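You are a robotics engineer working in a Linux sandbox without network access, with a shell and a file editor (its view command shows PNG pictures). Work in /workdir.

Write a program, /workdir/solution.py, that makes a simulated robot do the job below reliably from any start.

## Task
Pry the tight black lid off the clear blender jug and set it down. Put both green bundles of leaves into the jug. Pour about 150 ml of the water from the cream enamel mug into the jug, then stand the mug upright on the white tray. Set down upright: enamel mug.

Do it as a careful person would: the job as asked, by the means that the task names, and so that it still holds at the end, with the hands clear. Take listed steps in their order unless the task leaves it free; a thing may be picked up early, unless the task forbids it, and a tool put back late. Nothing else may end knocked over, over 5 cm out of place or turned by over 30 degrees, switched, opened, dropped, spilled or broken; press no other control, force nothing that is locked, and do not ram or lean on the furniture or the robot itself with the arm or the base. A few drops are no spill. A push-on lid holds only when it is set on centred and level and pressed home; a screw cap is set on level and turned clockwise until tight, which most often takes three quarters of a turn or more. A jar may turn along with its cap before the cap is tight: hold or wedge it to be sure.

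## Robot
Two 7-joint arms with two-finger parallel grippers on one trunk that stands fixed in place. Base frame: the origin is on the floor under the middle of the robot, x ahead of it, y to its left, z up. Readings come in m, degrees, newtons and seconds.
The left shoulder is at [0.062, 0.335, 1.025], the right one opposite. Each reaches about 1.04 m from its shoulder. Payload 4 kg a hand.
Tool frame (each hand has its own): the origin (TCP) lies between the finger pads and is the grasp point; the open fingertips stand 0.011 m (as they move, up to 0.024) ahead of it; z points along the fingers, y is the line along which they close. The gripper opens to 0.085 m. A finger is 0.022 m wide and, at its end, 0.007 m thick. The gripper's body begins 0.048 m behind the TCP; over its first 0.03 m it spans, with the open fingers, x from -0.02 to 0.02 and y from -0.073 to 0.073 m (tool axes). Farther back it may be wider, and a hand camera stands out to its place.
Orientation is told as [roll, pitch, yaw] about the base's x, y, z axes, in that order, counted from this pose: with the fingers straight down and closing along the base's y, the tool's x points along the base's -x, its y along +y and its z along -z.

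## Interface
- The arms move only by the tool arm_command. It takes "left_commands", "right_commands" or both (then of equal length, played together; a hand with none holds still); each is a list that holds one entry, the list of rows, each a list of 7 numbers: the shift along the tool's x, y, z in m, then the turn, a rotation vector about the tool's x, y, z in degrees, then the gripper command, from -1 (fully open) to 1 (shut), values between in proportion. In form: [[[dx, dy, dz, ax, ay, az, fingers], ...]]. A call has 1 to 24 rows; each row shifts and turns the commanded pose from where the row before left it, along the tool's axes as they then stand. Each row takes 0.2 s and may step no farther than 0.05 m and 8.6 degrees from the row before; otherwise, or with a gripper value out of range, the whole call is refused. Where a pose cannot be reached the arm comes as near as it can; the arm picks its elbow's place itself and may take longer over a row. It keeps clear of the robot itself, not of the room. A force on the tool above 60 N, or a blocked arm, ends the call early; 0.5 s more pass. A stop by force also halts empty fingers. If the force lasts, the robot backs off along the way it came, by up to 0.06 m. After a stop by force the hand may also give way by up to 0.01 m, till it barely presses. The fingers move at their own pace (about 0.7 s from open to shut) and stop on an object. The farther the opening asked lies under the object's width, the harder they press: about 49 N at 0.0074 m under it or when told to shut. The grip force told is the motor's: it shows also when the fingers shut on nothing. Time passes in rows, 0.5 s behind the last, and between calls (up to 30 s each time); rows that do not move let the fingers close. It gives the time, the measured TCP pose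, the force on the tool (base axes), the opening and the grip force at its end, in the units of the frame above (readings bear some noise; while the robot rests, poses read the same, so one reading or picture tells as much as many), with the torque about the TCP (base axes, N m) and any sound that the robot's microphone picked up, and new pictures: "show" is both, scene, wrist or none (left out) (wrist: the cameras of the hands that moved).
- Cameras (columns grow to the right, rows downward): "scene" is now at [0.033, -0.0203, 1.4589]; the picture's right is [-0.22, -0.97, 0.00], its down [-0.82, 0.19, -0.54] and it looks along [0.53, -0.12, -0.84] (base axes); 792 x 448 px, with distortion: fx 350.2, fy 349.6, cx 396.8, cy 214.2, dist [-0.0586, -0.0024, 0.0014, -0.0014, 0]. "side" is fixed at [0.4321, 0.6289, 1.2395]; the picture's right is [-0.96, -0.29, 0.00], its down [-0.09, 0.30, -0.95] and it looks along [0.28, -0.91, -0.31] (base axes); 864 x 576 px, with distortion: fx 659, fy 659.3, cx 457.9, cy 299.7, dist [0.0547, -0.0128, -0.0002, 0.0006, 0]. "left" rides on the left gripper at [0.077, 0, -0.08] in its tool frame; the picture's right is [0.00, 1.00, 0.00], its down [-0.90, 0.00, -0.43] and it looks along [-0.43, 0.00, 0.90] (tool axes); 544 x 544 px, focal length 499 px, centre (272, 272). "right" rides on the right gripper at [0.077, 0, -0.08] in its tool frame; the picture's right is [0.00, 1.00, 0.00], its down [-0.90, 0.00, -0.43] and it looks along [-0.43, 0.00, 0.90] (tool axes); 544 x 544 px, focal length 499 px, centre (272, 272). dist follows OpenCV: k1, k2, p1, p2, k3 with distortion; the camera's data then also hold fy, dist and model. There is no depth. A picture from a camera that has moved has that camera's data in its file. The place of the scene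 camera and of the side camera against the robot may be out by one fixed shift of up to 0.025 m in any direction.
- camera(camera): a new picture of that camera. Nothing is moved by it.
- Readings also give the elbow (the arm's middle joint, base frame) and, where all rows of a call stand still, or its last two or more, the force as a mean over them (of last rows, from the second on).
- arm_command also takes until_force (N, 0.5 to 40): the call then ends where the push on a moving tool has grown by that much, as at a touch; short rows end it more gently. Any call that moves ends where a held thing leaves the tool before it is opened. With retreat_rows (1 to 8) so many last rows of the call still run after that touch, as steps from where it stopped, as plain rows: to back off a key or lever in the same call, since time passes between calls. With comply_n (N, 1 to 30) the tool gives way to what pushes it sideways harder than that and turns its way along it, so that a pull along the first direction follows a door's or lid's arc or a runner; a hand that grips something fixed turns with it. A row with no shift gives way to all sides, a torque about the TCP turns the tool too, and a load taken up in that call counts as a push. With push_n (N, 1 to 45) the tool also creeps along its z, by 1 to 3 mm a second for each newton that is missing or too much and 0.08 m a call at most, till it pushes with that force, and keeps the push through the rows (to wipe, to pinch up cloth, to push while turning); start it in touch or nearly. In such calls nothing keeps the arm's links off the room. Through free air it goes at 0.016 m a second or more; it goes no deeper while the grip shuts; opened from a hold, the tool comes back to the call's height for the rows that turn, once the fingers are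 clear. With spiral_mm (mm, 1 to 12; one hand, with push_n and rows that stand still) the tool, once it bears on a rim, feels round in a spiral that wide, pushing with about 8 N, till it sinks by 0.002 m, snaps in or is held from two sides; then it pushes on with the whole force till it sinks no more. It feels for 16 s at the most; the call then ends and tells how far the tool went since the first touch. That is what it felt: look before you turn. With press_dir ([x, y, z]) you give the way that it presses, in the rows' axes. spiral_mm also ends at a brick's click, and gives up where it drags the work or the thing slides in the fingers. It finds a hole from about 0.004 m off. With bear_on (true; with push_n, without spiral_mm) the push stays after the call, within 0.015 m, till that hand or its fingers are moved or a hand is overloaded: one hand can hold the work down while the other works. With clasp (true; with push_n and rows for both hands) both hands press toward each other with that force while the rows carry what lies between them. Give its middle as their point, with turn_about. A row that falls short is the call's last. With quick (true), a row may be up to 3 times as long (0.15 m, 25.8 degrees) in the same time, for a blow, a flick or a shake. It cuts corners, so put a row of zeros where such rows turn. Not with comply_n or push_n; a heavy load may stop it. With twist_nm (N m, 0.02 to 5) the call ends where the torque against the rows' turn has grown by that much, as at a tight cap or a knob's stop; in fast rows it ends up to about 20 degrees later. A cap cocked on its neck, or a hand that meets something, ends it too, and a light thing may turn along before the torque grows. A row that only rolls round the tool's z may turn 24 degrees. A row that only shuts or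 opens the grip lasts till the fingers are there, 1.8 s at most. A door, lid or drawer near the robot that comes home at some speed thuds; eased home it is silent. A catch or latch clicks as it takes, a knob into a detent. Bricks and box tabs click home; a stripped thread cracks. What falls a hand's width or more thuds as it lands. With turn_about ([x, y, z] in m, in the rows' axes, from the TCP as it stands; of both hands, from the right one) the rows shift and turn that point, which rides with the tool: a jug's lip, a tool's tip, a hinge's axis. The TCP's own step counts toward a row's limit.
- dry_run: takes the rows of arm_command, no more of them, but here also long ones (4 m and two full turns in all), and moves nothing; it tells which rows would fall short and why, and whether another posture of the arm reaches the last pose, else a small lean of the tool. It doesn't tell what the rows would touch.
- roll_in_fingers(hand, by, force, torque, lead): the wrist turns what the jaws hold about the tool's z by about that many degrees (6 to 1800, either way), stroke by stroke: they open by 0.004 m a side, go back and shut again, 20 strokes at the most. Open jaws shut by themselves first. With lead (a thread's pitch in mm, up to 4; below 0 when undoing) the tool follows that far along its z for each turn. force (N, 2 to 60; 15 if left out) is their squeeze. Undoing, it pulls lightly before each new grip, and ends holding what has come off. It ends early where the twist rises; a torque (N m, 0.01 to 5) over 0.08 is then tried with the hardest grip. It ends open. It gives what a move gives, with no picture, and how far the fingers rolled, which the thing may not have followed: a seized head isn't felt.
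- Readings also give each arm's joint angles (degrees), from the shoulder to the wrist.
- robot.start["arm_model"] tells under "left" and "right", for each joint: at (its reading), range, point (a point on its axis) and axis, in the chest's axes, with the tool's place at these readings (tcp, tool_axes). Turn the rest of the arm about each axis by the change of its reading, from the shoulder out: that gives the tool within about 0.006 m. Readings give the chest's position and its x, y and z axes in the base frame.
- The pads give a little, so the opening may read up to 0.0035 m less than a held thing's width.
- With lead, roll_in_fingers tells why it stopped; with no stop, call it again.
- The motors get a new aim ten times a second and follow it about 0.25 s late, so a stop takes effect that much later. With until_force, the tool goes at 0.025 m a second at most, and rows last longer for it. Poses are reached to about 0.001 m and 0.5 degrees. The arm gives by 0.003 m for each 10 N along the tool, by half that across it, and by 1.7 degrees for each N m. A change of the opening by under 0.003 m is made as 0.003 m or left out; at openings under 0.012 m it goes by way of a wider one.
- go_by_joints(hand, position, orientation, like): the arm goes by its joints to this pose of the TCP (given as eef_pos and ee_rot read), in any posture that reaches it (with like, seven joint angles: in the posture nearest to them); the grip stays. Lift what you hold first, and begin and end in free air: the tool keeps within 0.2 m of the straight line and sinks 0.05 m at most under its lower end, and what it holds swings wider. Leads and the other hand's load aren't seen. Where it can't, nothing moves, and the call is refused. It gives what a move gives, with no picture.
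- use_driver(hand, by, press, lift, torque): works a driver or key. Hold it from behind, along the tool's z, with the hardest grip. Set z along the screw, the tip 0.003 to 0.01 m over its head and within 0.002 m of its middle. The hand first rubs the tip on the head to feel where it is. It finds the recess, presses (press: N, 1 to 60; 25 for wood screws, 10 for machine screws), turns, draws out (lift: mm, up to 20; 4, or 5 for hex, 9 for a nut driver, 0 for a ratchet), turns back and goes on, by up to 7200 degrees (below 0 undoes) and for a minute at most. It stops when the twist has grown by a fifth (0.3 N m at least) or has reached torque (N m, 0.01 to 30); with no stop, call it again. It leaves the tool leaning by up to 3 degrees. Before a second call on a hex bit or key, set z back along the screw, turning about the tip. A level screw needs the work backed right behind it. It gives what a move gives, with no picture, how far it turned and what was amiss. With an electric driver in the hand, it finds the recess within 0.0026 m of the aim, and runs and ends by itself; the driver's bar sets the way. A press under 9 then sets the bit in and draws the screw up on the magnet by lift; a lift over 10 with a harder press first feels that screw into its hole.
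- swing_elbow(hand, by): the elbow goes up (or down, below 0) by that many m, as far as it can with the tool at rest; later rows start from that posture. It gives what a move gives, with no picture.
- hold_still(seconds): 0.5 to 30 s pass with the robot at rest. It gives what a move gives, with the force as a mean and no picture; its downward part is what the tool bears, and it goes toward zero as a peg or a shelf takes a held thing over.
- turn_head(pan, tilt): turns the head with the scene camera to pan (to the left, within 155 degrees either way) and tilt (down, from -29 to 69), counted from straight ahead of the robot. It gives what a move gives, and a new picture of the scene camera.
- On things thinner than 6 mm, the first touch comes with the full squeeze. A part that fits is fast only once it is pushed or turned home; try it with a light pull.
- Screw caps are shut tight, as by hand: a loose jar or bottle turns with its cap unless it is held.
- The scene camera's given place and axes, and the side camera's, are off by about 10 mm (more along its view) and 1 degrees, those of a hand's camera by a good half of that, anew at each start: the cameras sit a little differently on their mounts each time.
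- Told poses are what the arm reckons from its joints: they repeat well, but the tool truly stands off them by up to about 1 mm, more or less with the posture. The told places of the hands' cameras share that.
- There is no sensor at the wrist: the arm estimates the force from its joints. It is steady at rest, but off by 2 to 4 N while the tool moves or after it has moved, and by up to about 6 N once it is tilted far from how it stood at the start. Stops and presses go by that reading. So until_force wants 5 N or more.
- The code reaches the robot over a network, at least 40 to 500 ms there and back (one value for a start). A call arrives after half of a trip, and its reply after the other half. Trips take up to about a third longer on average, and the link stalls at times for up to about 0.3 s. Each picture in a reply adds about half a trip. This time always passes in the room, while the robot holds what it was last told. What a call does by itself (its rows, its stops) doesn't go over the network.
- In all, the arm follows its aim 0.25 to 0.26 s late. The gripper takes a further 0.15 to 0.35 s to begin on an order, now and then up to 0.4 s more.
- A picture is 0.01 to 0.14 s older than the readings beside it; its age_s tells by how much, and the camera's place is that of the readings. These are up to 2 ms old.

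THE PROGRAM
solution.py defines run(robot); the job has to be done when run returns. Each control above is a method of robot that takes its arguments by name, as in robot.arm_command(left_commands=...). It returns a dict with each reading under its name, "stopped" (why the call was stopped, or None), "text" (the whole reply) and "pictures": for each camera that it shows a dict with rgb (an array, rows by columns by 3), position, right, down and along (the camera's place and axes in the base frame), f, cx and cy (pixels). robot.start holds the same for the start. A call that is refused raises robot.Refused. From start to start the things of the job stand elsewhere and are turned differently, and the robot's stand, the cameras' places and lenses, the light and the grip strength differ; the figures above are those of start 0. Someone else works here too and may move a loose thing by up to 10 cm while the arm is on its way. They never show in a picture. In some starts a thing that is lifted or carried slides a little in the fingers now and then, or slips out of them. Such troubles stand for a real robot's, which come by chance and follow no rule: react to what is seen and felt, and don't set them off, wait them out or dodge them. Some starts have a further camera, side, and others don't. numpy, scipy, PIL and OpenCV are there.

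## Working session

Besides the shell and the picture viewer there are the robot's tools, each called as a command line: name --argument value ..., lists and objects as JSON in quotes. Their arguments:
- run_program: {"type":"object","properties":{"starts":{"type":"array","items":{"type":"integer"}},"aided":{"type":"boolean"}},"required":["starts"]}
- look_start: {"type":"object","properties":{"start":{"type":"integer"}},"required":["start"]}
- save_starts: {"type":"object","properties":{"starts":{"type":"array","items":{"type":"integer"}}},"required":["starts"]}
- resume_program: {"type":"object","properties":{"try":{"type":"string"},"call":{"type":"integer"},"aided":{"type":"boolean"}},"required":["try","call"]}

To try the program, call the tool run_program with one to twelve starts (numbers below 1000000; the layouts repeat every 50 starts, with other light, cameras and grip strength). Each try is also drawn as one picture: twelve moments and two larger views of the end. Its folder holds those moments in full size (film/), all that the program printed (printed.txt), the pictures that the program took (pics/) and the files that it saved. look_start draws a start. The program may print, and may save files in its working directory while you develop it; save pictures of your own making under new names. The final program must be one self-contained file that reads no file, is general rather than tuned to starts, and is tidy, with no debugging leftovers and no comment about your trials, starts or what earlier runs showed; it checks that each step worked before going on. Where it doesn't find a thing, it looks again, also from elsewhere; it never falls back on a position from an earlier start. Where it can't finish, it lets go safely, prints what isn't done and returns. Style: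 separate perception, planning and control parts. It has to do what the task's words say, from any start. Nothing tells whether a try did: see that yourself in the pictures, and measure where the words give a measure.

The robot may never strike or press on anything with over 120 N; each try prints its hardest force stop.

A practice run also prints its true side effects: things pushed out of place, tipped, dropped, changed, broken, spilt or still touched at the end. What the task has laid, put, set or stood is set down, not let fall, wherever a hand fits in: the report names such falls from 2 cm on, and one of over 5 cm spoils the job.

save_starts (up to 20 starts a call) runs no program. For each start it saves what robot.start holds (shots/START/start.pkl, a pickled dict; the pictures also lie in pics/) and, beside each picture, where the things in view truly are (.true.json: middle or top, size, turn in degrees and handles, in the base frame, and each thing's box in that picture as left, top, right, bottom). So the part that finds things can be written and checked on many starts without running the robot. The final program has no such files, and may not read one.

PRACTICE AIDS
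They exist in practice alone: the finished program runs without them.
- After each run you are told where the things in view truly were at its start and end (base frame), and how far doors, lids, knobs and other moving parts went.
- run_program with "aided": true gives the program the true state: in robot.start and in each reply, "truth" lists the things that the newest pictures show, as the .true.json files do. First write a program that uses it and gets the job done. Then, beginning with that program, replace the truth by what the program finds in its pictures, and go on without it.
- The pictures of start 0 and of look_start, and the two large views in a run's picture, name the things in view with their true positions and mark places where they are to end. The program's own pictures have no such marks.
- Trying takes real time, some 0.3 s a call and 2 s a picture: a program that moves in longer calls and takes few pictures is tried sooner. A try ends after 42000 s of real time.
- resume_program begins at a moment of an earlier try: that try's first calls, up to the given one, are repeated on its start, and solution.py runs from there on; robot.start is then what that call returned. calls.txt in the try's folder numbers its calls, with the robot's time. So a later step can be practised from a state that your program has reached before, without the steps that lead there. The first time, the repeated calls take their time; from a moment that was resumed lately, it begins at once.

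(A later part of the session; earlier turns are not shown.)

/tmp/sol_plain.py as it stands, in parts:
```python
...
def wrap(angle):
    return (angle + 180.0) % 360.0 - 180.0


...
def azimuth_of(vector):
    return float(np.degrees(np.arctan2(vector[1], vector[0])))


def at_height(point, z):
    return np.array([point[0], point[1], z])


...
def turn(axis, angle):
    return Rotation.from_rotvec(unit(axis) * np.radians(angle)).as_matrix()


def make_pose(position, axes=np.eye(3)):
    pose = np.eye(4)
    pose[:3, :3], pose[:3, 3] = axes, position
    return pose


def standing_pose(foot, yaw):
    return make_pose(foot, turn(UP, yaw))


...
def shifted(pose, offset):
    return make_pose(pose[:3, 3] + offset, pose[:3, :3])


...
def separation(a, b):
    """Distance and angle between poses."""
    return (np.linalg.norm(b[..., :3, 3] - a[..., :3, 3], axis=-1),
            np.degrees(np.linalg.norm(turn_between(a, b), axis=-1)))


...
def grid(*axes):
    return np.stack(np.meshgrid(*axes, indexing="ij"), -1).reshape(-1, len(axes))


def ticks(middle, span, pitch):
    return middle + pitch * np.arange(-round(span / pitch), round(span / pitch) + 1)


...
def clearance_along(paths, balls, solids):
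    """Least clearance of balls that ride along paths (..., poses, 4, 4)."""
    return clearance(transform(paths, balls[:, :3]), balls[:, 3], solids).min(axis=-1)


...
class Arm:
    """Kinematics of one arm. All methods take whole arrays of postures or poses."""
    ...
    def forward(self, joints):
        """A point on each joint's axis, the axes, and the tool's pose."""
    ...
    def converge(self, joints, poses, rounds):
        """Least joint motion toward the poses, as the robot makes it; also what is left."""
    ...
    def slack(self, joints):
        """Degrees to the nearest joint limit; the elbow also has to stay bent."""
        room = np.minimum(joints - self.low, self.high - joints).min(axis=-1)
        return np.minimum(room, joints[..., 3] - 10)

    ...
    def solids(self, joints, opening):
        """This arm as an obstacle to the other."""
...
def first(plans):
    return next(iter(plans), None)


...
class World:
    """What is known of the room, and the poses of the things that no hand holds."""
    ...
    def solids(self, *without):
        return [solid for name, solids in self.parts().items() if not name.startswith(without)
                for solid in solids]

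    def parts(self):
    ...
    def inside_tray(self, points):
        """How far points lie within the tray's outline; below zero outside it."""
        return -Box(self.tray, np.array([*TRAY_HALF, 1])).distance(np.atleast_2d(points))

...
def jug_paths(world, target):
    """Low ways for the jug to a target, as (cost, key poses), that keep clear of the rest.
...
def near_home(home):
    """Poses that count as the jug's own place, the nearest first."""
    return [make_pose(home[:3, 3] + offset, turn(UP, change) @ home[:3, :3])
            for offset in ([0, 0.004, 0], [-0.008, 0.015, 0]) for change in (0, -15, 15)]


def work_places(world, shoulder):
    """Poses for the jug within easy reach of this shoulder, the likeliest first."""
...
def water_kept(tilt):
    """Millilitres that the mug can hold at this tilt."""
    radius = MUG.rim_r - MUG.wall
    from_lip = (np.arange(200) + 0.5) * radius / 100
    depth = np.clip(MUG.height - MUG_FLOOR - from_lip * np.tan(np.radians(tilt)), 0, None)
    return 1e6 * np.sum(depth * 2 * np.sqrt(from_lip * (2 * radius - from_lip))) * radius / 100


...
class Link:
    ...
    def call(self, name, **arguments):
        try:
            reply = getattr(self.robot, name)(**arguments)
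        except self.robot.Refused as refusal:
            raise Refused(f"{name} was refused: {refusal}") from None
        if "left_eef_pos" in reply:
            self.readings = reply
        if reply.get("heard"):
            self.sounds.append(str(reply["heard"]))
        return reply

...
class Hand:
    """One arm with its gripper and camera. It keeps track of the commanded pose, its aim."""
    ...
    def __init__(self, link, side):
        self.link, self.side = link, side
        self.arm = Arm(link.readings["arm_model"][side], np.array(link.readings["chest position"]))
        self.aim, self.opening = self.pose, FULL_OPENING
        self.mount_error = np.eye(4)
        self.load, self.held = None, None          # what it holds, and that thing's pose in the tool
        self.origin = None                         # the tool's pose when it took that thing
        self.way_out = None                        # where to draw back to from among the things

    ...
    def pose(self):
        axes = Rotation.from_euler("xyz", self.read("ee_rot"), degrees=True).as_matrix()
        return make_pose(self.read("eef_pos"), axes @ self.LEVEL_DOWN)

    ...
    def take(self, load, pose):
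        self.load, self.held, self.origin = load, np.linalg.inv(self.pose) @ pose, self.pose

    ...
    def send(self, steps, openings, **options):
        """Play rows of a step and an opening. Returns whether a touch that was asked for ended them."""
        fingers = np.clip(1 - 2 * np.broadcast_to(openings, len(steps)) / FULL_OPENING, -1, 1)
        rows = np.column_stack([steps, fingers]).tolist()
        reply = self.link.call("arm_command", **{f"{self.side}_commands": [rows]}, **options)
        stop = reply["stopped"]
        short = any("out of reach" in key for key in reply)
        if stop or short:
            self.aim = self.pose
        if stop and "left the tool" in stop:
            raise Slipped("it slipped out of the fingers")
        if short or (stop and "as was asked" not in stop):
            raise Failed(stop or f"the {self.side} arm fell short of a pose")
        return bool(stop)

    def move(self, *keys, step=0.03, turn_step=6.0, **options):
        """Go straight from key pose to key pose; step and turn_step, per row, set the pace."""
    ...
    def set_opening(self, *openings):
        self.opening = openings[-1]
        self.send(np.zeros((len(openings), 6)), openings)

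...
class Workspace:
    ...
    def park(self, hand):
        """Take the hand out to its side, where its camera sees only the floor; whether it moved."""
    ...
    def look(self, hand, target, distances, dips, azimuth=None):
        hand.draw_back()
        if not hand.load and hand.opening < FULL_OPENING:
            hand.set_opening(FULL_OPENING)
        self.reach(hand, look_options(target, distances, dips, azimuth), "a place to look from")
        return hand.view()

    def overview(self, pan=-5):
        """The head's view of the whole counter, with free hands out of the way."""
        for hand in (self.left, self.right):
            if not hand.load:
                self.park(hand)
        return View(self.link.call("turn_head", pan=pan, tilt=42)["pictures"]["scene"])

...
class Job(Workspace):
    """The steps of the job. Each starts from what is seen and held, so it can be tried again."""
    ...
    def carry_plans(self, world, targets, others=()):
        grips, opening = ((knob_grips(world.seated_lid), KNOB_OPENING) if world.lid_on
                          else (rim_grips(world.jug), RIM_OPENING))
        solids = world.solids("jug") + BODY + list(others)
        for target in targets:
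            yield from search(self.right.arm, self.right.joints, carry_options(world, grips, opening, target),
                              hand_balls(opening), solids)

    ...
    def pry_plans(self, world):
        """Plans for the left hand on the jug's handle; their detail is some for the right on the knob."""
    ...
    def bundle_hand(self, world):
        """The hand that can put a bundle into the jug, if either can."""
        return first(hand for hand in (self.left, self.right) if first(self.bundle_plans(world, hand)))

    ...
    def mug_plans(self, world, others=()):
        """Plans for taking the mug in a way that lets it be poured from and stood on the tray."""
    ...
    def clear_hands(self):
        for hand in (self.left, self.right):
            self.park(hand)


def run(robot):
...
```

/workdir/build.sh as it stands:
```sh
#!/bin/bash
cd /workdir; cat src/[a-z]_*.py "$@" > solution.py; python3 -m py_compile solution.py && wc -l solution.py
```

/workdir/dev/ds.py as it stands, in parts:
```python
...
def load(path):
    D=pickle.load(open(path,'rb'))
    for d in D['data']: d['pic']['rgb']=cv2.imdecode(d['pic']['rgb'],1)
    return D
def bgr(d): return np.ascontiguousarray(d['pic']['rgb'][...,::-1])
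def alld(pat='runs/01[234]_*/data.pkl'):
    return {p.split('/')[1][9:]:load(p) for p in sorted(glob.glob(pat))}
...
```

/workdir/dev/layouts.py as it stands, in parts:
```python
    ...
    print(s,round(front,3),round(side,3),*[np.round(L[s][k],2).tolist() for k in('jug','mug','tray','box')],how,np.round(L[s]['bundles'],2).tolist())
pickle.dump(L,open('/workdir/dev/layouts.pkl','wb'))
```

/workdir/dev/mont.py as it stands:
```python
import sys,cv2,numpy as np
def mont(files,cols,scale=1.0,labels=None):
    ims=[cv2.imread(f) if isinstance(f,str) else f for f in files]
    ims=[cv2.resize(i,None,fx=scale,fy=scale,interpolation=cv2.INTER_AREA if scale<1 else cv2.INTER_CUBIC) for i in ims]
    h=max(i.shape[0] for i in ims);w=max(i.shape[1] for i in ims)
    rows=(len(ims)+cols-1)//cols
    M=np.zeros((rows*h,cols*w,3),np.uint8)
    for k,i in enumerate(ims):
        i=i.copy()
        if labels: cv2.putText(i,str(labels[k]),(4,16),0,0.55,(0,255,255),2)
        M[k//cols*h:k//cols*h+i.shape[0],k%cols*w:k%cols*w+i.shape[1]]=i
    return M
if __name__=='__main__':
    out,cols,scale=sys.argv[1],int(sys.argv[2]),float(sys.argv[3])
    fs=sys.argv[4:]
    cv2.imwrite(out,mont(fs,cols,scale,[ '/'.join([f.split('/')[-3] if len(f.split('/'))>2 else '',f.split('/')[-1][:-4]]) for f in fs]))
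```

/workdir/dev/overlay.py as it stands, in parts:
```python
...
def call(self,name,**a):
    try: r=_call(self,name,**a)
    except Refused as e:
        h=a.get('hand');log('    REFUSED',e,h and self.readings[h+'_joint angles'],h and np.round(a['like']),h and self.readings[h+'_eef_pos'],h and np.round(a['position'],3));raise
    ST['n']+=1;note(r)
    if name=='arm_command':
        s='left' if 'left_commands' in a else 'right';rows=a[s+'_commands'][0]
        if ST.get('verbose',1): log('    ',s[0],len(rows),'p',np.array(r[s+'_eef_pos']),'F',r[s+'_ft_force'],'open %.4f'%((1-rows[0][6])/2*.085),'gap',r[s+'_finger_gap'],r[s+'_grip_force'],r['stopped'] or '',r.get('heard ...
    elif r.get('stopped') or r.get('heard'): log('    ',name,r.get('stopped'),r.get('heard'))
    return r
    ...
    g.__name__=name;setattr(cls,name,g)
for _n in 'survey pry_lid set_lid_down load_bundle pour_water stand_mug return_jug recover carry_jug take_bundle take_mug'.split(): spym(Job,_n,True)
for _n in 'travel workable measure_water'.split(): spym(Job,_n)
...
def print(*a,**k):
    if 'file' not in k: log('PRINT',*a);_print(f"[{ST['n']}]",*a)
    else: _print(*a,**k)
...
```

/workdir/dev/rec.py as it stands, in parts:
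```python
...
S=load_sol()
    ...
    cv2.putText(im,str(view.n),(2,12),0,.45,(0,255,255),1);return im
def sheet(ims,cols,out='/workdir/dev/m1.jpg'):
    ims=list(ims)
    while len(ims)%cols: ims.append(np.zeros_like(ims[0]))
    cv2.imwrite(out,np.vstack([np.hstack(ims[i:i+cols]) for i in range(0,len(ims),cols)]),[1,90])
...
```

```bash
cd /workdir && cat > dev/mock.py <<'EOF'
import os;os.environ['OMP_NUM_THREADS']=os.environ['OPENBLAS_NUM_THREADS']='1'
import pickle,sys,time,copy,numpy as np,traceback
sys.path.insert(0,'/workdir/dev')
from rec import S
from scipy.spatial.transform import Rotation as R
LAY=pickle.load(open('/workdir/dev/layouts.pkl','rb'))
def variant(n):
    L=copy.deepcopy(LAY[n%30])
    if n<30: return L
    r=np.random.default_rng(n)
    for _ in range(200):
        M=copy.deepcopy(L);f=M['front']
        M['jug']=(r.uniform(f+.06,f+.28),max(L['jug'][1]+r.uniform(-.04,.04),M['side']+.075),r.uniform(-180,180))
        M['mug']=(r.uniform(f+.04,f+.33),L['mug'][1]+r.uniform(-.04,.04),r.choice([0,r.uniform(-180,180)]))
        t=np.array(L['tray']);d=np.array([r.uniform(f+.14,f+.28)-t[0],r.uniform(-.04,.04),r.uniform(-12,12)+r.choice([0,180])]);M['tray']=tuple(t+d)
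        T=S.turn(S.UP,d[2])[:2,:2];M['bundles']=[(*(t[:2]+d[:2]+T@(np.array(b[:2])-t[:2])),b[2]+d[2]) for b in L['bundles']]
        w=S.World();fill(w,M)
        ok=S.clearance_along(w.jug[None],S.JUG_BALLS+[0,0,.001,0],w.solids('jug','counter'))>0.004 and w.inside_tray(w.jug[:3,3])<-.05 and w.inside_tray(w.mug[:3,3])<-.05 and S.clearance_along(w.mug[None],S.MUG_BALLS,w.solids('mug','counter'))>0.006
        if ok and all(f+.03<b[0]<f+.39 for b in M['bundles']): return M
    return L
def fill(w,L):
    sp=lambda v,z:S.standing_pose(np.array([v[0],v[1],z]),v[2] if len(v)>2 else 0)
    w.front,w.oven_side=L['front'],L['side'];w.jug=sp(L['jug'],.76);w.mug=sp(L['mug'],.76);w.tray=sp(L['tray'],.764);w.box=sp(L['box'],.76)
    w.bundles=[sp(b,.785) for b in L['bundles']];w.surveyed=True
class Robot:
    class Refused(Exception): pass
    def __init__(s,L):
        s.start=dict(L['start']);s.r=dict(s.start);s.arm={k:S.Arm(s.r['arm_model'][k],np.array(s.r['chest position'])) for k in('left','right')}
        s.q={k:np.array(s.r[k+'_joint angles'],float) for k in s.arm};s.T=0;s.calls=0
        for k in s.arm: s.put(k,s.arm[k].forward(s.q[k])[2])
        s.start=dict(s.r)
    def put(s,k,P):
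        s.r[k+'_eef_pos']=P[:3,3].copy();s.r[k+'_ee_rot']=R.from_matrix(P[:3,:3]@S.Hand.LEVEL_DOWN).as_euler('xyz',degrees=True);s.r[k+'_joint angles']=s.q[k].copy();setattr(s,k,P)
    def reply(s,**k): s.calls+=1;return dict(s.r,stopped=None,pictures={'left':0,'right':0,'scene':0},**k)
    def arm_command(s,left_commands=None,right_commands=None,**o):
        k='left' if left_commands else 'right';P=getattr(s,k);bad={}
        for row in (left_commands or right_commands)[0]:
            assert np.linalg.norm(row[:3])<=.05 and np.linalg.norm(row[3:6])<=8.6
            P=P@S.make_pose(row[:3],R.from_rotvec(row[3:6],degrees=True).as_matrix());s.T+=.2
            if np.any(row[:6]):
                s.q[k],e=s.arm[k].converge(s.q[k],P,4)
                if e>.003 or s.arm[k].slack(s.q[k])<-3: bad={'out of reach':1}
        s.r[k+'_finger_gap']=max((1-row[6])/2*.085,s.r.get(k+'_width',0));s.r[k+'_grip_force']=10*(s.r[k+'_finger_gap']>(1-row[6])/2*.085+1e-6);s.put(k,P);s.T+=.7;return s.reply(**bad)
    def go_by_joints(s,hand,position,orientation,like):
        P=S.make_pose(position,R.from_euler('xyz',orientation,degrees=True).as_matrix()@S.Hand.LEVEL_DOWN)
        q,e=s.arm[hand].converge(np.array(like),P,4);s.T+=1+np.abs(q-s.q[hand]).max()/25;s.q[hand]=q;s.put(hand,P);return s.reply()
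    def camera(s,camera): return s.reply()
    def turn_head(s,**k): return s.reply()
    def hold_still(s,seconds): s.T+=seconds;return s.reply()
G={}
S.View=lambda *a:None
S.Job.calibrate=lambda s,h:s.park(h)
def locate_room(s):
    s.overview();w=s.world;fill(w,G['L']);w.surveyed=False
    s.look(s.right,np.array([w.front+.25,w.oven_side+.2,.76]),(0.58,0.64),(55,60),-15);s.look(s.left,S.at_height(w.box[:3,3],.83),(0.45,0.5),(70,60,50))
S.Job.locate_room=locate_room
S.Job.sight_jug=lambda s,v,near,span:near
S.Job.sight_tray=lambda s,v,near:s.world.tray
S.Job.sight_bundles=lambda s,v,near,half:list(s.world.bundles)
S.find_handle=lambda ves,si:(S.azimuth_of((G['job'].world.jug if ves is S.JUG else G['job'].world.mug)[:3,0]),1)
S.find_rim=lambda v,ves,near,span:(near,1)
S.find_lid=lambda v,near,span:(near,1)
S.fit_held_mug=lambda v,e:(e,1)
S.find_water=lambda v,m:(G['ml'],1)
def leaves(views,jug):
    out=[np.zeros((0,3))]
    for p in G['in']:
        g=S.grid(S.ticks(p[0],.02,.004),S.ticks(p[1],.02,.004),S.ticks(.14,.036,.004));out.append(g[np.hypot(g[:,0]-p[0],g[:,1]-p[1])<.022])
    return np.vstack(out)
S.find_leaves=leaves
def grip(h,width):
    h.link.robot.r[h.side+'_width']=width;h.set_opening(max(width-.004,0))
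S.Hand.shut_on=lambda h,load,pose,width,tol=0:(grip(h,max(width,.006)),h.take(load,pose))
S.Hand.close_gently=lambda h,*a:grip(h,.04)
S.Hand.pull_up=lambda h,l:(h.move(S.shifted(h.aim,.015*S.UP)),True)[1]
S.Hand.lower_to_touch=lambda h,d:h.move(S.shifted(h.aim,-d*S.UP))
_lg=S.Hand.let_go
def let_go(h,o):
    w=G['job'].world
    if h.load=='bundle' and h.pose[2,3]>.88: G['in'].append((np.linalg.inv(w.jug)@h.pose@h.held)[:3,3]);G['log'].append('top%.0f'%(1000*(G['in'][-1][2]+.075-.185)))
    h.link.robot.r[h.side+'_width']=0;_lg(h,o)
S.Hand.let_go=let_go
_tm=S.Job.tip_mug
def tip(s,pour,amount,tilt):
    _tm(s,pour,amount,tilt);G['ml']=S.water_kept(tilt-3)
    if 'pour' not in G: G['pour']=1;G['log'].append('pour lip%.0f h%.0f'%(S.wrap(pour.azimuth-S.azimuth_of(np.cross(S.UP,s.left.pose[:3,1]))),1000*(pour.point[2]-s.world.jug[2,3]-.185)))
S.Job.tip_mug=tip
_cj=S.Job.carry_jug
def cj(s,t):
    a=s.world.jug;_cj(s,t);b=s.world.jug;G['log'].append('carry(%.2f,%.2f%s %.2f/%.0f)'%(b[0,3],b[1,3],' TRAY'*bool(b[2,3]>.761),*S.separation(a,b)))
S.Job.carry_jug=cj
_tb=S.Job.take_bundle
def tb(s,h):
    _tb(s,h);o=h.origin;G['log'].append('%s dip%.0f%s roll%.0f'%(h.side[0],np.degrees(np.arccos(h.held[2,0])),'f'*bool(o[2,0]<-.05),np.degrees(np.arcsin(abs(o[2,1])))))
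S.Job.take_bundle=tb
_ji=S.Job.__init__
def ji(s,r): _ji(s,r);G['job']=s
S.Job.__init__=ji
S.print=lambda *a:G['log'].append('<'+' '.join(map(str,a))+'>') if not a[0].startswith(('Poured','All')) else 0
_at=S.Job.attempt
S.Job.attempt=lambda s,step,tries=1:_at(s,step,1)
def one(n):
    G.clear();G.update(L=variant(n),log=[],ml=180+(n*37)%70,**{'in':[]});r=Robot(G['L']);t=time.process_time()
    try: S.run(r)
    except Exception: G['log'].append(traceback.format_exc()[-600:])
    w=G['job'].world
    if w.lid is not None and w.lid[2,3]>.761: G['log'].append('LIDONTRAY')
    return f"{n} T{r.T:.0f} cpu{time.process_time()-t:.0f} "+' '.join(G['log'])
if __name__=='__main__':
    from multiprocessing import Pool
    ns=eval(sys.argv[1])
    with Pool(2) as p:
        for line in p.imap(one,ns): print(line.replace('0.','.'),flush=True)
EOF
time timeout 570 python3 dev/mock.py 'range(30)' | sed -E 's/<Not done[^>]*>//' | cut -c1-260
```

```text
0 T365 cpu17 carry(.59,-.24 .20/120) l dip60 roll0 top74 l dip60 roll0 top74 pour lip65 h32 carry(.60,-.44 .20/120)
1 T320 cpu16 l dip60 roll10 top58 l dip60 roll0 top74 pour lip-45 h32
2 T383 cpu17 carry(.64,-.30 .29/20) l dip60f roll0 top74 l dip60f roll0 top74 pour lip45 h32 carry(.86,-.49 .29/20)
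3 T50 cpu221 <pry_lid: there is no place to work on the jug> 
4 T302 cpu11 l dip75 roll10 top74 l dip60 roll10 top74 pour lip90 h32
5 T303 cpu14 l dip75f roll0 top74 l dip60 roll0 top74 pour lip45 h32
6 T395 cpu16 carry(.79,-.15 TRAY .35/40) l dip60 roll10 top58 l dip60 roll10 top74 pour lip65 h32 carry(.67,-.47 .34/40)
7 T395 cpu19 carry(.59,-.25 .15/80) l dip60 roll0 top74 l dip45 roll0 top74 pour lip-90 h45 carry(.60,-.40 .15/80)
8 T382 cpu16 carry(.64,-.34 .13/40) l dip60 roll20 top66 l dip45f roll30 top82 pour lip65 h32 carry(.73,-.43 .13/40)
9 T305 cpu15 l dip60f roll0 top74 l dip60f roll0 top74 pour lip-65 h32
10 T298 cpu13 l dip60f roll10 top58 l dip60 roll0 top74 pour lip-25 h32
11 T330 cpu14 l dip75f roll10 top74 l dip60f roll0 top74 pour lip65 h32
12 T370 cpu18 carry(.60,-.24 .25/0) l dip60 roll10 top58 l dip60f roll0 top74 pour lip-45 h32 carry(.74,-.44 .24/0)
13 T426 cpu25 carry(.59,-.35 .07/100) l dip60f roll10 top58 l dip60f roll10 top74 pour lip65 h32 carry(.65,-.39 .07/100)
14 T53 cpu259 <pry_lid: there is no place to work on the jug> 
15 T395 cpu20 carry(.60,-.21 .12/80) l dip60 roll10 top58 l dip60 roll0 top74 pour lip-65 h20 <stand_mug: the left arm has no way to the tray> carry(.70,-.27 .12/80) 
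16 T368 cpu18 carry(.59,-.26 TRAY .27/80) l dip60f roll0 top74 l dip60f roll0 top74 pour lip45 h32 carry(.69,-.51 .27/80)
17 T323 cpu16 l dip60 roll10 top58 l dip60 roll30 top82 pour lip90 h32
18 T442 cpu20 carry(.80,.03 .44/40) l dip60 roll10 top66 l dip60 roll10 top74 pour lip45 h32 carry(.76,-.41 .44/40)
19 T362 cpu19 l dip75f roll10 top74 l dip60 roll0 top74 pour lip-90 h45
20 T366 cpu18 carry(.59,-.24 .15/120) l dip60f roll0 top74 l dip60 roll0 top74 pour lip25 h32 carry(.68,-.36 .15/120)
21 T55 cpu40 <pry_lid: there is no place to work on the jug> 
22 T374 cpu16 carry(.59,-.33 .07/80) l dip60 roll0 top74 l dip60 roll0 top74 pour lip-45 h32 carry(.60,-.39 .06/80)
23 T362 cpu15 carry(.64,-.19 .18/100) l dip60f roll10 top58 l dip60 roll0 top74 pour lip45 h32 carry(.81,-.23 .17/100)
24 T320 cpu15 l dip45 roll10 top42 l dip60 roll30 top82 pour lip-90 h45
25 T319 cpu14 l dip75f roll10 top74 l dip60 roll0 top74 pour lip90 h32
26 T365 cpu17 l dip75 roll20 top74 l dip60 roll10 top74 pour lip-90 h45
27 T445 cpu31 carry(.77,.03 .44/20) l dip60 roll10 top58 l dip60 roll10 top74 pour lip45 h32 carry(.79,-.41 .44/20)
28 T382 cpu18 carry(.62,-.21 .16/120) l dip60 roll10 top58 l dip60 roll20 top82 pour lip-25 h32 carry(.61,-.37 .16/120)
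29 T333 cpu15 l dip90 roll10 top90 l dip60 roll0 top74 pour lip65 h32
real	8m23.720s
user	15m17.848s
sys	1m5.323s
```

```bash
cd /workdir && cat > dev/why.py <<'EOF'
import sys;sys.path.insert(0,'/workdir/dev')
from mock import *
import itertools
def why(n):
    G.clear();G.update(L=variant(n),log=[],ml=200,**{'in':[]});r=Robot(G['L']);j=S.Job(r);fill(j.world,G['L']);j.clear_hands();out=[f'== {n} '+str({k:np.round(v,2).tolist() for k,v in G['L'].items() if k!='start'})]
    for place in [j.world.jug,*itertools.islice(S.work_places(j.world,j.left.arm.shoulder),int(sys.argv[2]))]:
        w=S.replace(j.world,jug=place);o=S.replace(w,lid_on=False);b=lambda x:int(bool(x))
        out.append(f"{place[0,3]:.2f},{place[1,3]:.2f},{S.azimuth_of(place[:3,0]):.0f} paths{len(S.jug_paths(j.world,place))} carry{b(S.first(j.carry_plans(j.world,[place])))} pry{b(S.first(j.pry_plans(w)))} home{b(S.first(j.carry_plans(o,S.near_home(j.home))))} bun{b(j.bundle_hand(o))} mug{b(S.first(j.mug_plans(o)))}")
    return '\n'.join(out)
from multiprocessing import Pool
with Pool(2) as p:
    for l in p.imap(why,eval(sys.argv[1])): print(l)
EOF
timeout 570 python3 dev/why.py '[3,14,21]' 6
```

```text
== 3 {'front': 0.52, 'side': -0.52, 'jug': [0.76, -0.35, 172.0], 'mug': [0.6, 0.15, 8.0], 'tray': [0.74, -0.06, -5.0], 'box': [0.75, 0.24], 'bundles': [[0.6, -0.05, -98.0], [0.66, -0.06, -90.0]]}
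0.76,-0.35,172 paths2 carry1 pry1 home1 bun1 mug0
0.59,-0.22,152 paths2 carry1 pry1 home1 bun1 mug0
0.60,-0.24,132 paths2 carry1 pry1 home1 bun1 mug0
0.60,-0.27,152 paths2 carry1 pry1 home1 bun1 mug0
0.60,-0.24,172 paths2 carry1 pry1 home1 bun1 mug0
0.59,-0.28,132 paths2 carry1 pry1 home1 bun1 mug0
0.66,-0.24,152 paths2 carry1 pry1 home1 bun1 mug0
== 14 {'front': 0.57, 'side': -0.52, 'jug': [0.8, -0.33, -99.0], 'mug': [0.66, 0.35, -83.0], 'tray': [0.76, 0.02, 142.0], 'box': [0.81, 0.45], 'bundles': [[0.87, -0.07, 48.0], [0.82, -0.03, 56.0]]}
0.80,-0.33,-99 paths2 carry1 pry0 home1 bun1 mug0
0.67,-0.13,-179 paths2 carry1 pry1 home1 bun1 mug0
0.64,-0.16,-179 paths2 carry1 pry1 home1 bun1 mug0
0.65,-0.16,161 paths2 carry1 pry1 home1 bun1 mug0
0.65,-0.16,-159 paths2 carry1 pry1 home1 bun1 mug0
0.67,-0.19,-179 paths2 carry1 pry1 home1 bun1 mug0
0.64,-0.22,-179 paths2 carry1 pry1 home1 bun1 mug0
== 21 {'front': 0.52, 'side': -0.52, 'jug': [0.6, -0.44, -1.0], 'mug': [0.81, 0.19, -1.0], 'tray': [0.68, -0.11, 173.0], 'box': [0.76, 0.27], 'bundles': [[0.81, -0.13, 80.0], [0.75, -0.12, 87.0]]}
0.60,-0.44,-1 paths2 carry1 pry0 home1 bun1 mug0
0.59,-0.28,79 paths2 carry1 pry1 home1 bun1 mug0
0.60,-0.28,99 paths2 carry1 pry1 home1 bun1 mug0
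0.59,-0.34,79 paths2 carry1 pry1 home1 bun1 mug0
0.59,-0.28,119 paths2 carry1 pry1 home1 bun1 mug0
0.62,-0.31,79 paths2 carry1 pry1 home1 bun1 mug0
0.59,-0.31,59 paths2 carry1 pry1 home1 bun1 mug0
```

```bash
cd /workdir && ls shots/3/pics shots/14/pics shots/21/pics | tr '\n' ' '; python3 - <<'EOF'
import cv2,numpy as np,os,sys
sys.path.insert(0,'dev')
import ds
D=ds.alld();byl={int(k)%50:v for k,v in D.items()}
ims=[]
for s in (3,21):
    f=f'shots/{s}/pics/000_side.png'
    ims.append(cv2.resize(cv2.imread(f),(600,400)))
sc=[d for d in byl[14]['data'] if d['cam']=='scene'];print([d['tag'] for d in sc])
ims.append(cv2.resize(ds.bgr(sc[0])[60:330,100:505],(600,400)))
cv2.imwrite('dev/m1.jpg',np.hstack(ims))
EOF
```

```text
shots/14/pics: 000_left.json 000_left.png 000_left.true.json 000_right.json 000_right.png 000_right.true.json 000_scene.json 000_scene.png 000_scene.true.json 000_side.json 000_side.png 000_side.true.json  shots/21/pics: 000_left.json 000_left.png 000_left.true.json 000_right.json 000_right.png 000_right.true.json 000_scene.json 000_scene.png 000_scene.true.json 000_side.json 000_side.png 000_side.true.json  shots/3/pics: 000_left.json 000_left.png 000_left.true.json 000_right.json 000_right.png 000_right.true.json 000_scene.json 000_scene.png 000_scene.true.json 000_side.json 000_side.png 000_side.true.json ['scene']
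```

View /workdir/dev/m1.jpg

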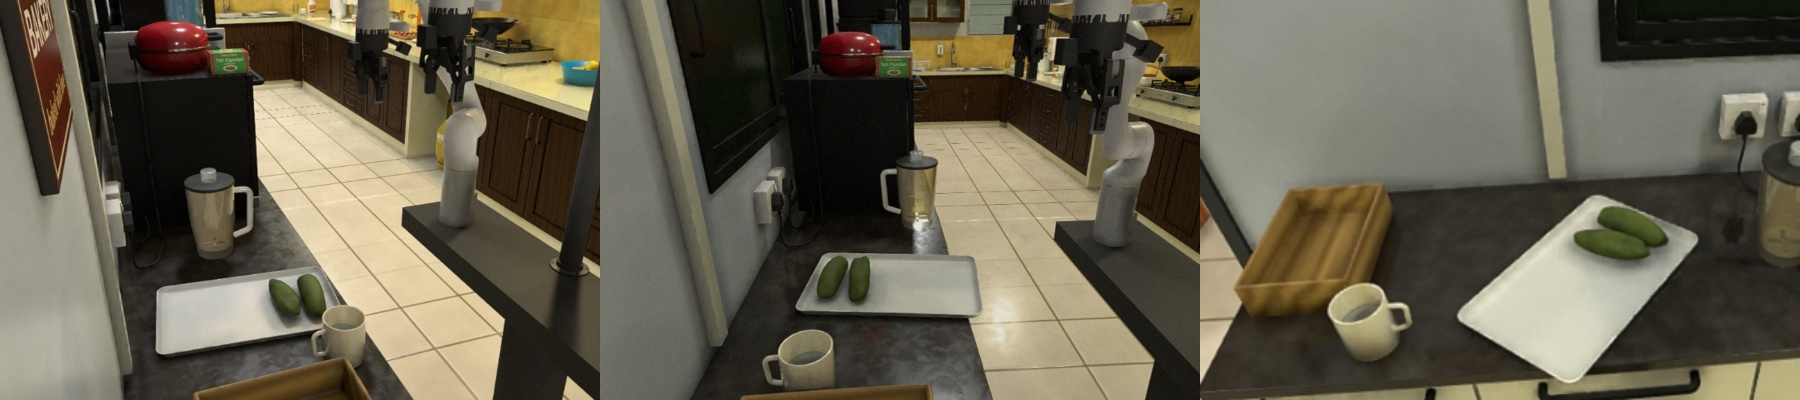

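```bash
cd /workdir && python3 - <<'EOF'
import sys;sys.path.insert(0,'dev')
from mock import *
for n,L in LAY.items():
    w=S.World();k=0
    while True:
        fill(w,L)
        if S.clearance_along(w.mug[None],S.MUG_BALLS,w.parts()['box'])>0.01: break
        L['box']=(L['box'][0],L['box'][1]+.005);k+=1
    if k: print(n,k*.005)
pickle.dump(LAY,open('dev/layouts.pkl','wb'))
EOF
time timeout 570 python3 dev/mock.py '[3,14,21]' | cut -c1-260
```

```text
3 0.045
14 0.035
15 0.01
21 0.055
3 T313 cpu16 l dip75f roll10 top74 l dip60 roll0 top74 pour lip90 h60
14 T407 cpu19 carry(.67,-.13 .24/80) l dip75f roll30 top74 r dip60 roll0 top66 pour lip-45 h32 carry(.80,-.33 .24/80)
21 T392 cpu20 carry(.59,-.28 .16/80) l dip45 roll10 top42 l dip60 roll30 top82 pour lip45 h32 carry(.60,-.44 .16/80)
real	0m37.430s
user	0m53.239s
sys	0m2.396s
```

```bash
cd /workdir && sed -i "s/(1-rows\[0\]\[6\])/(1-rows[-1][6])/; s/return_jug recover carry_jug take_bundle take_mug'/return_jug recover carry_jug take_bundle take_mug insert_bundle put_back tip_mug'/" dev/overlay.py && ./build.sh dev/overlay.py && sed -i 's/with Pool(2) as p:/with Pool(int(os.environ.get("P",2))) as p:/' dev/mock.py && (P=1 nohup nice python3 dev/mock.py 'range(30,130)' > /tmp/mock1.txt 2>&1 &)
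```

```text
2307 solution.py
```

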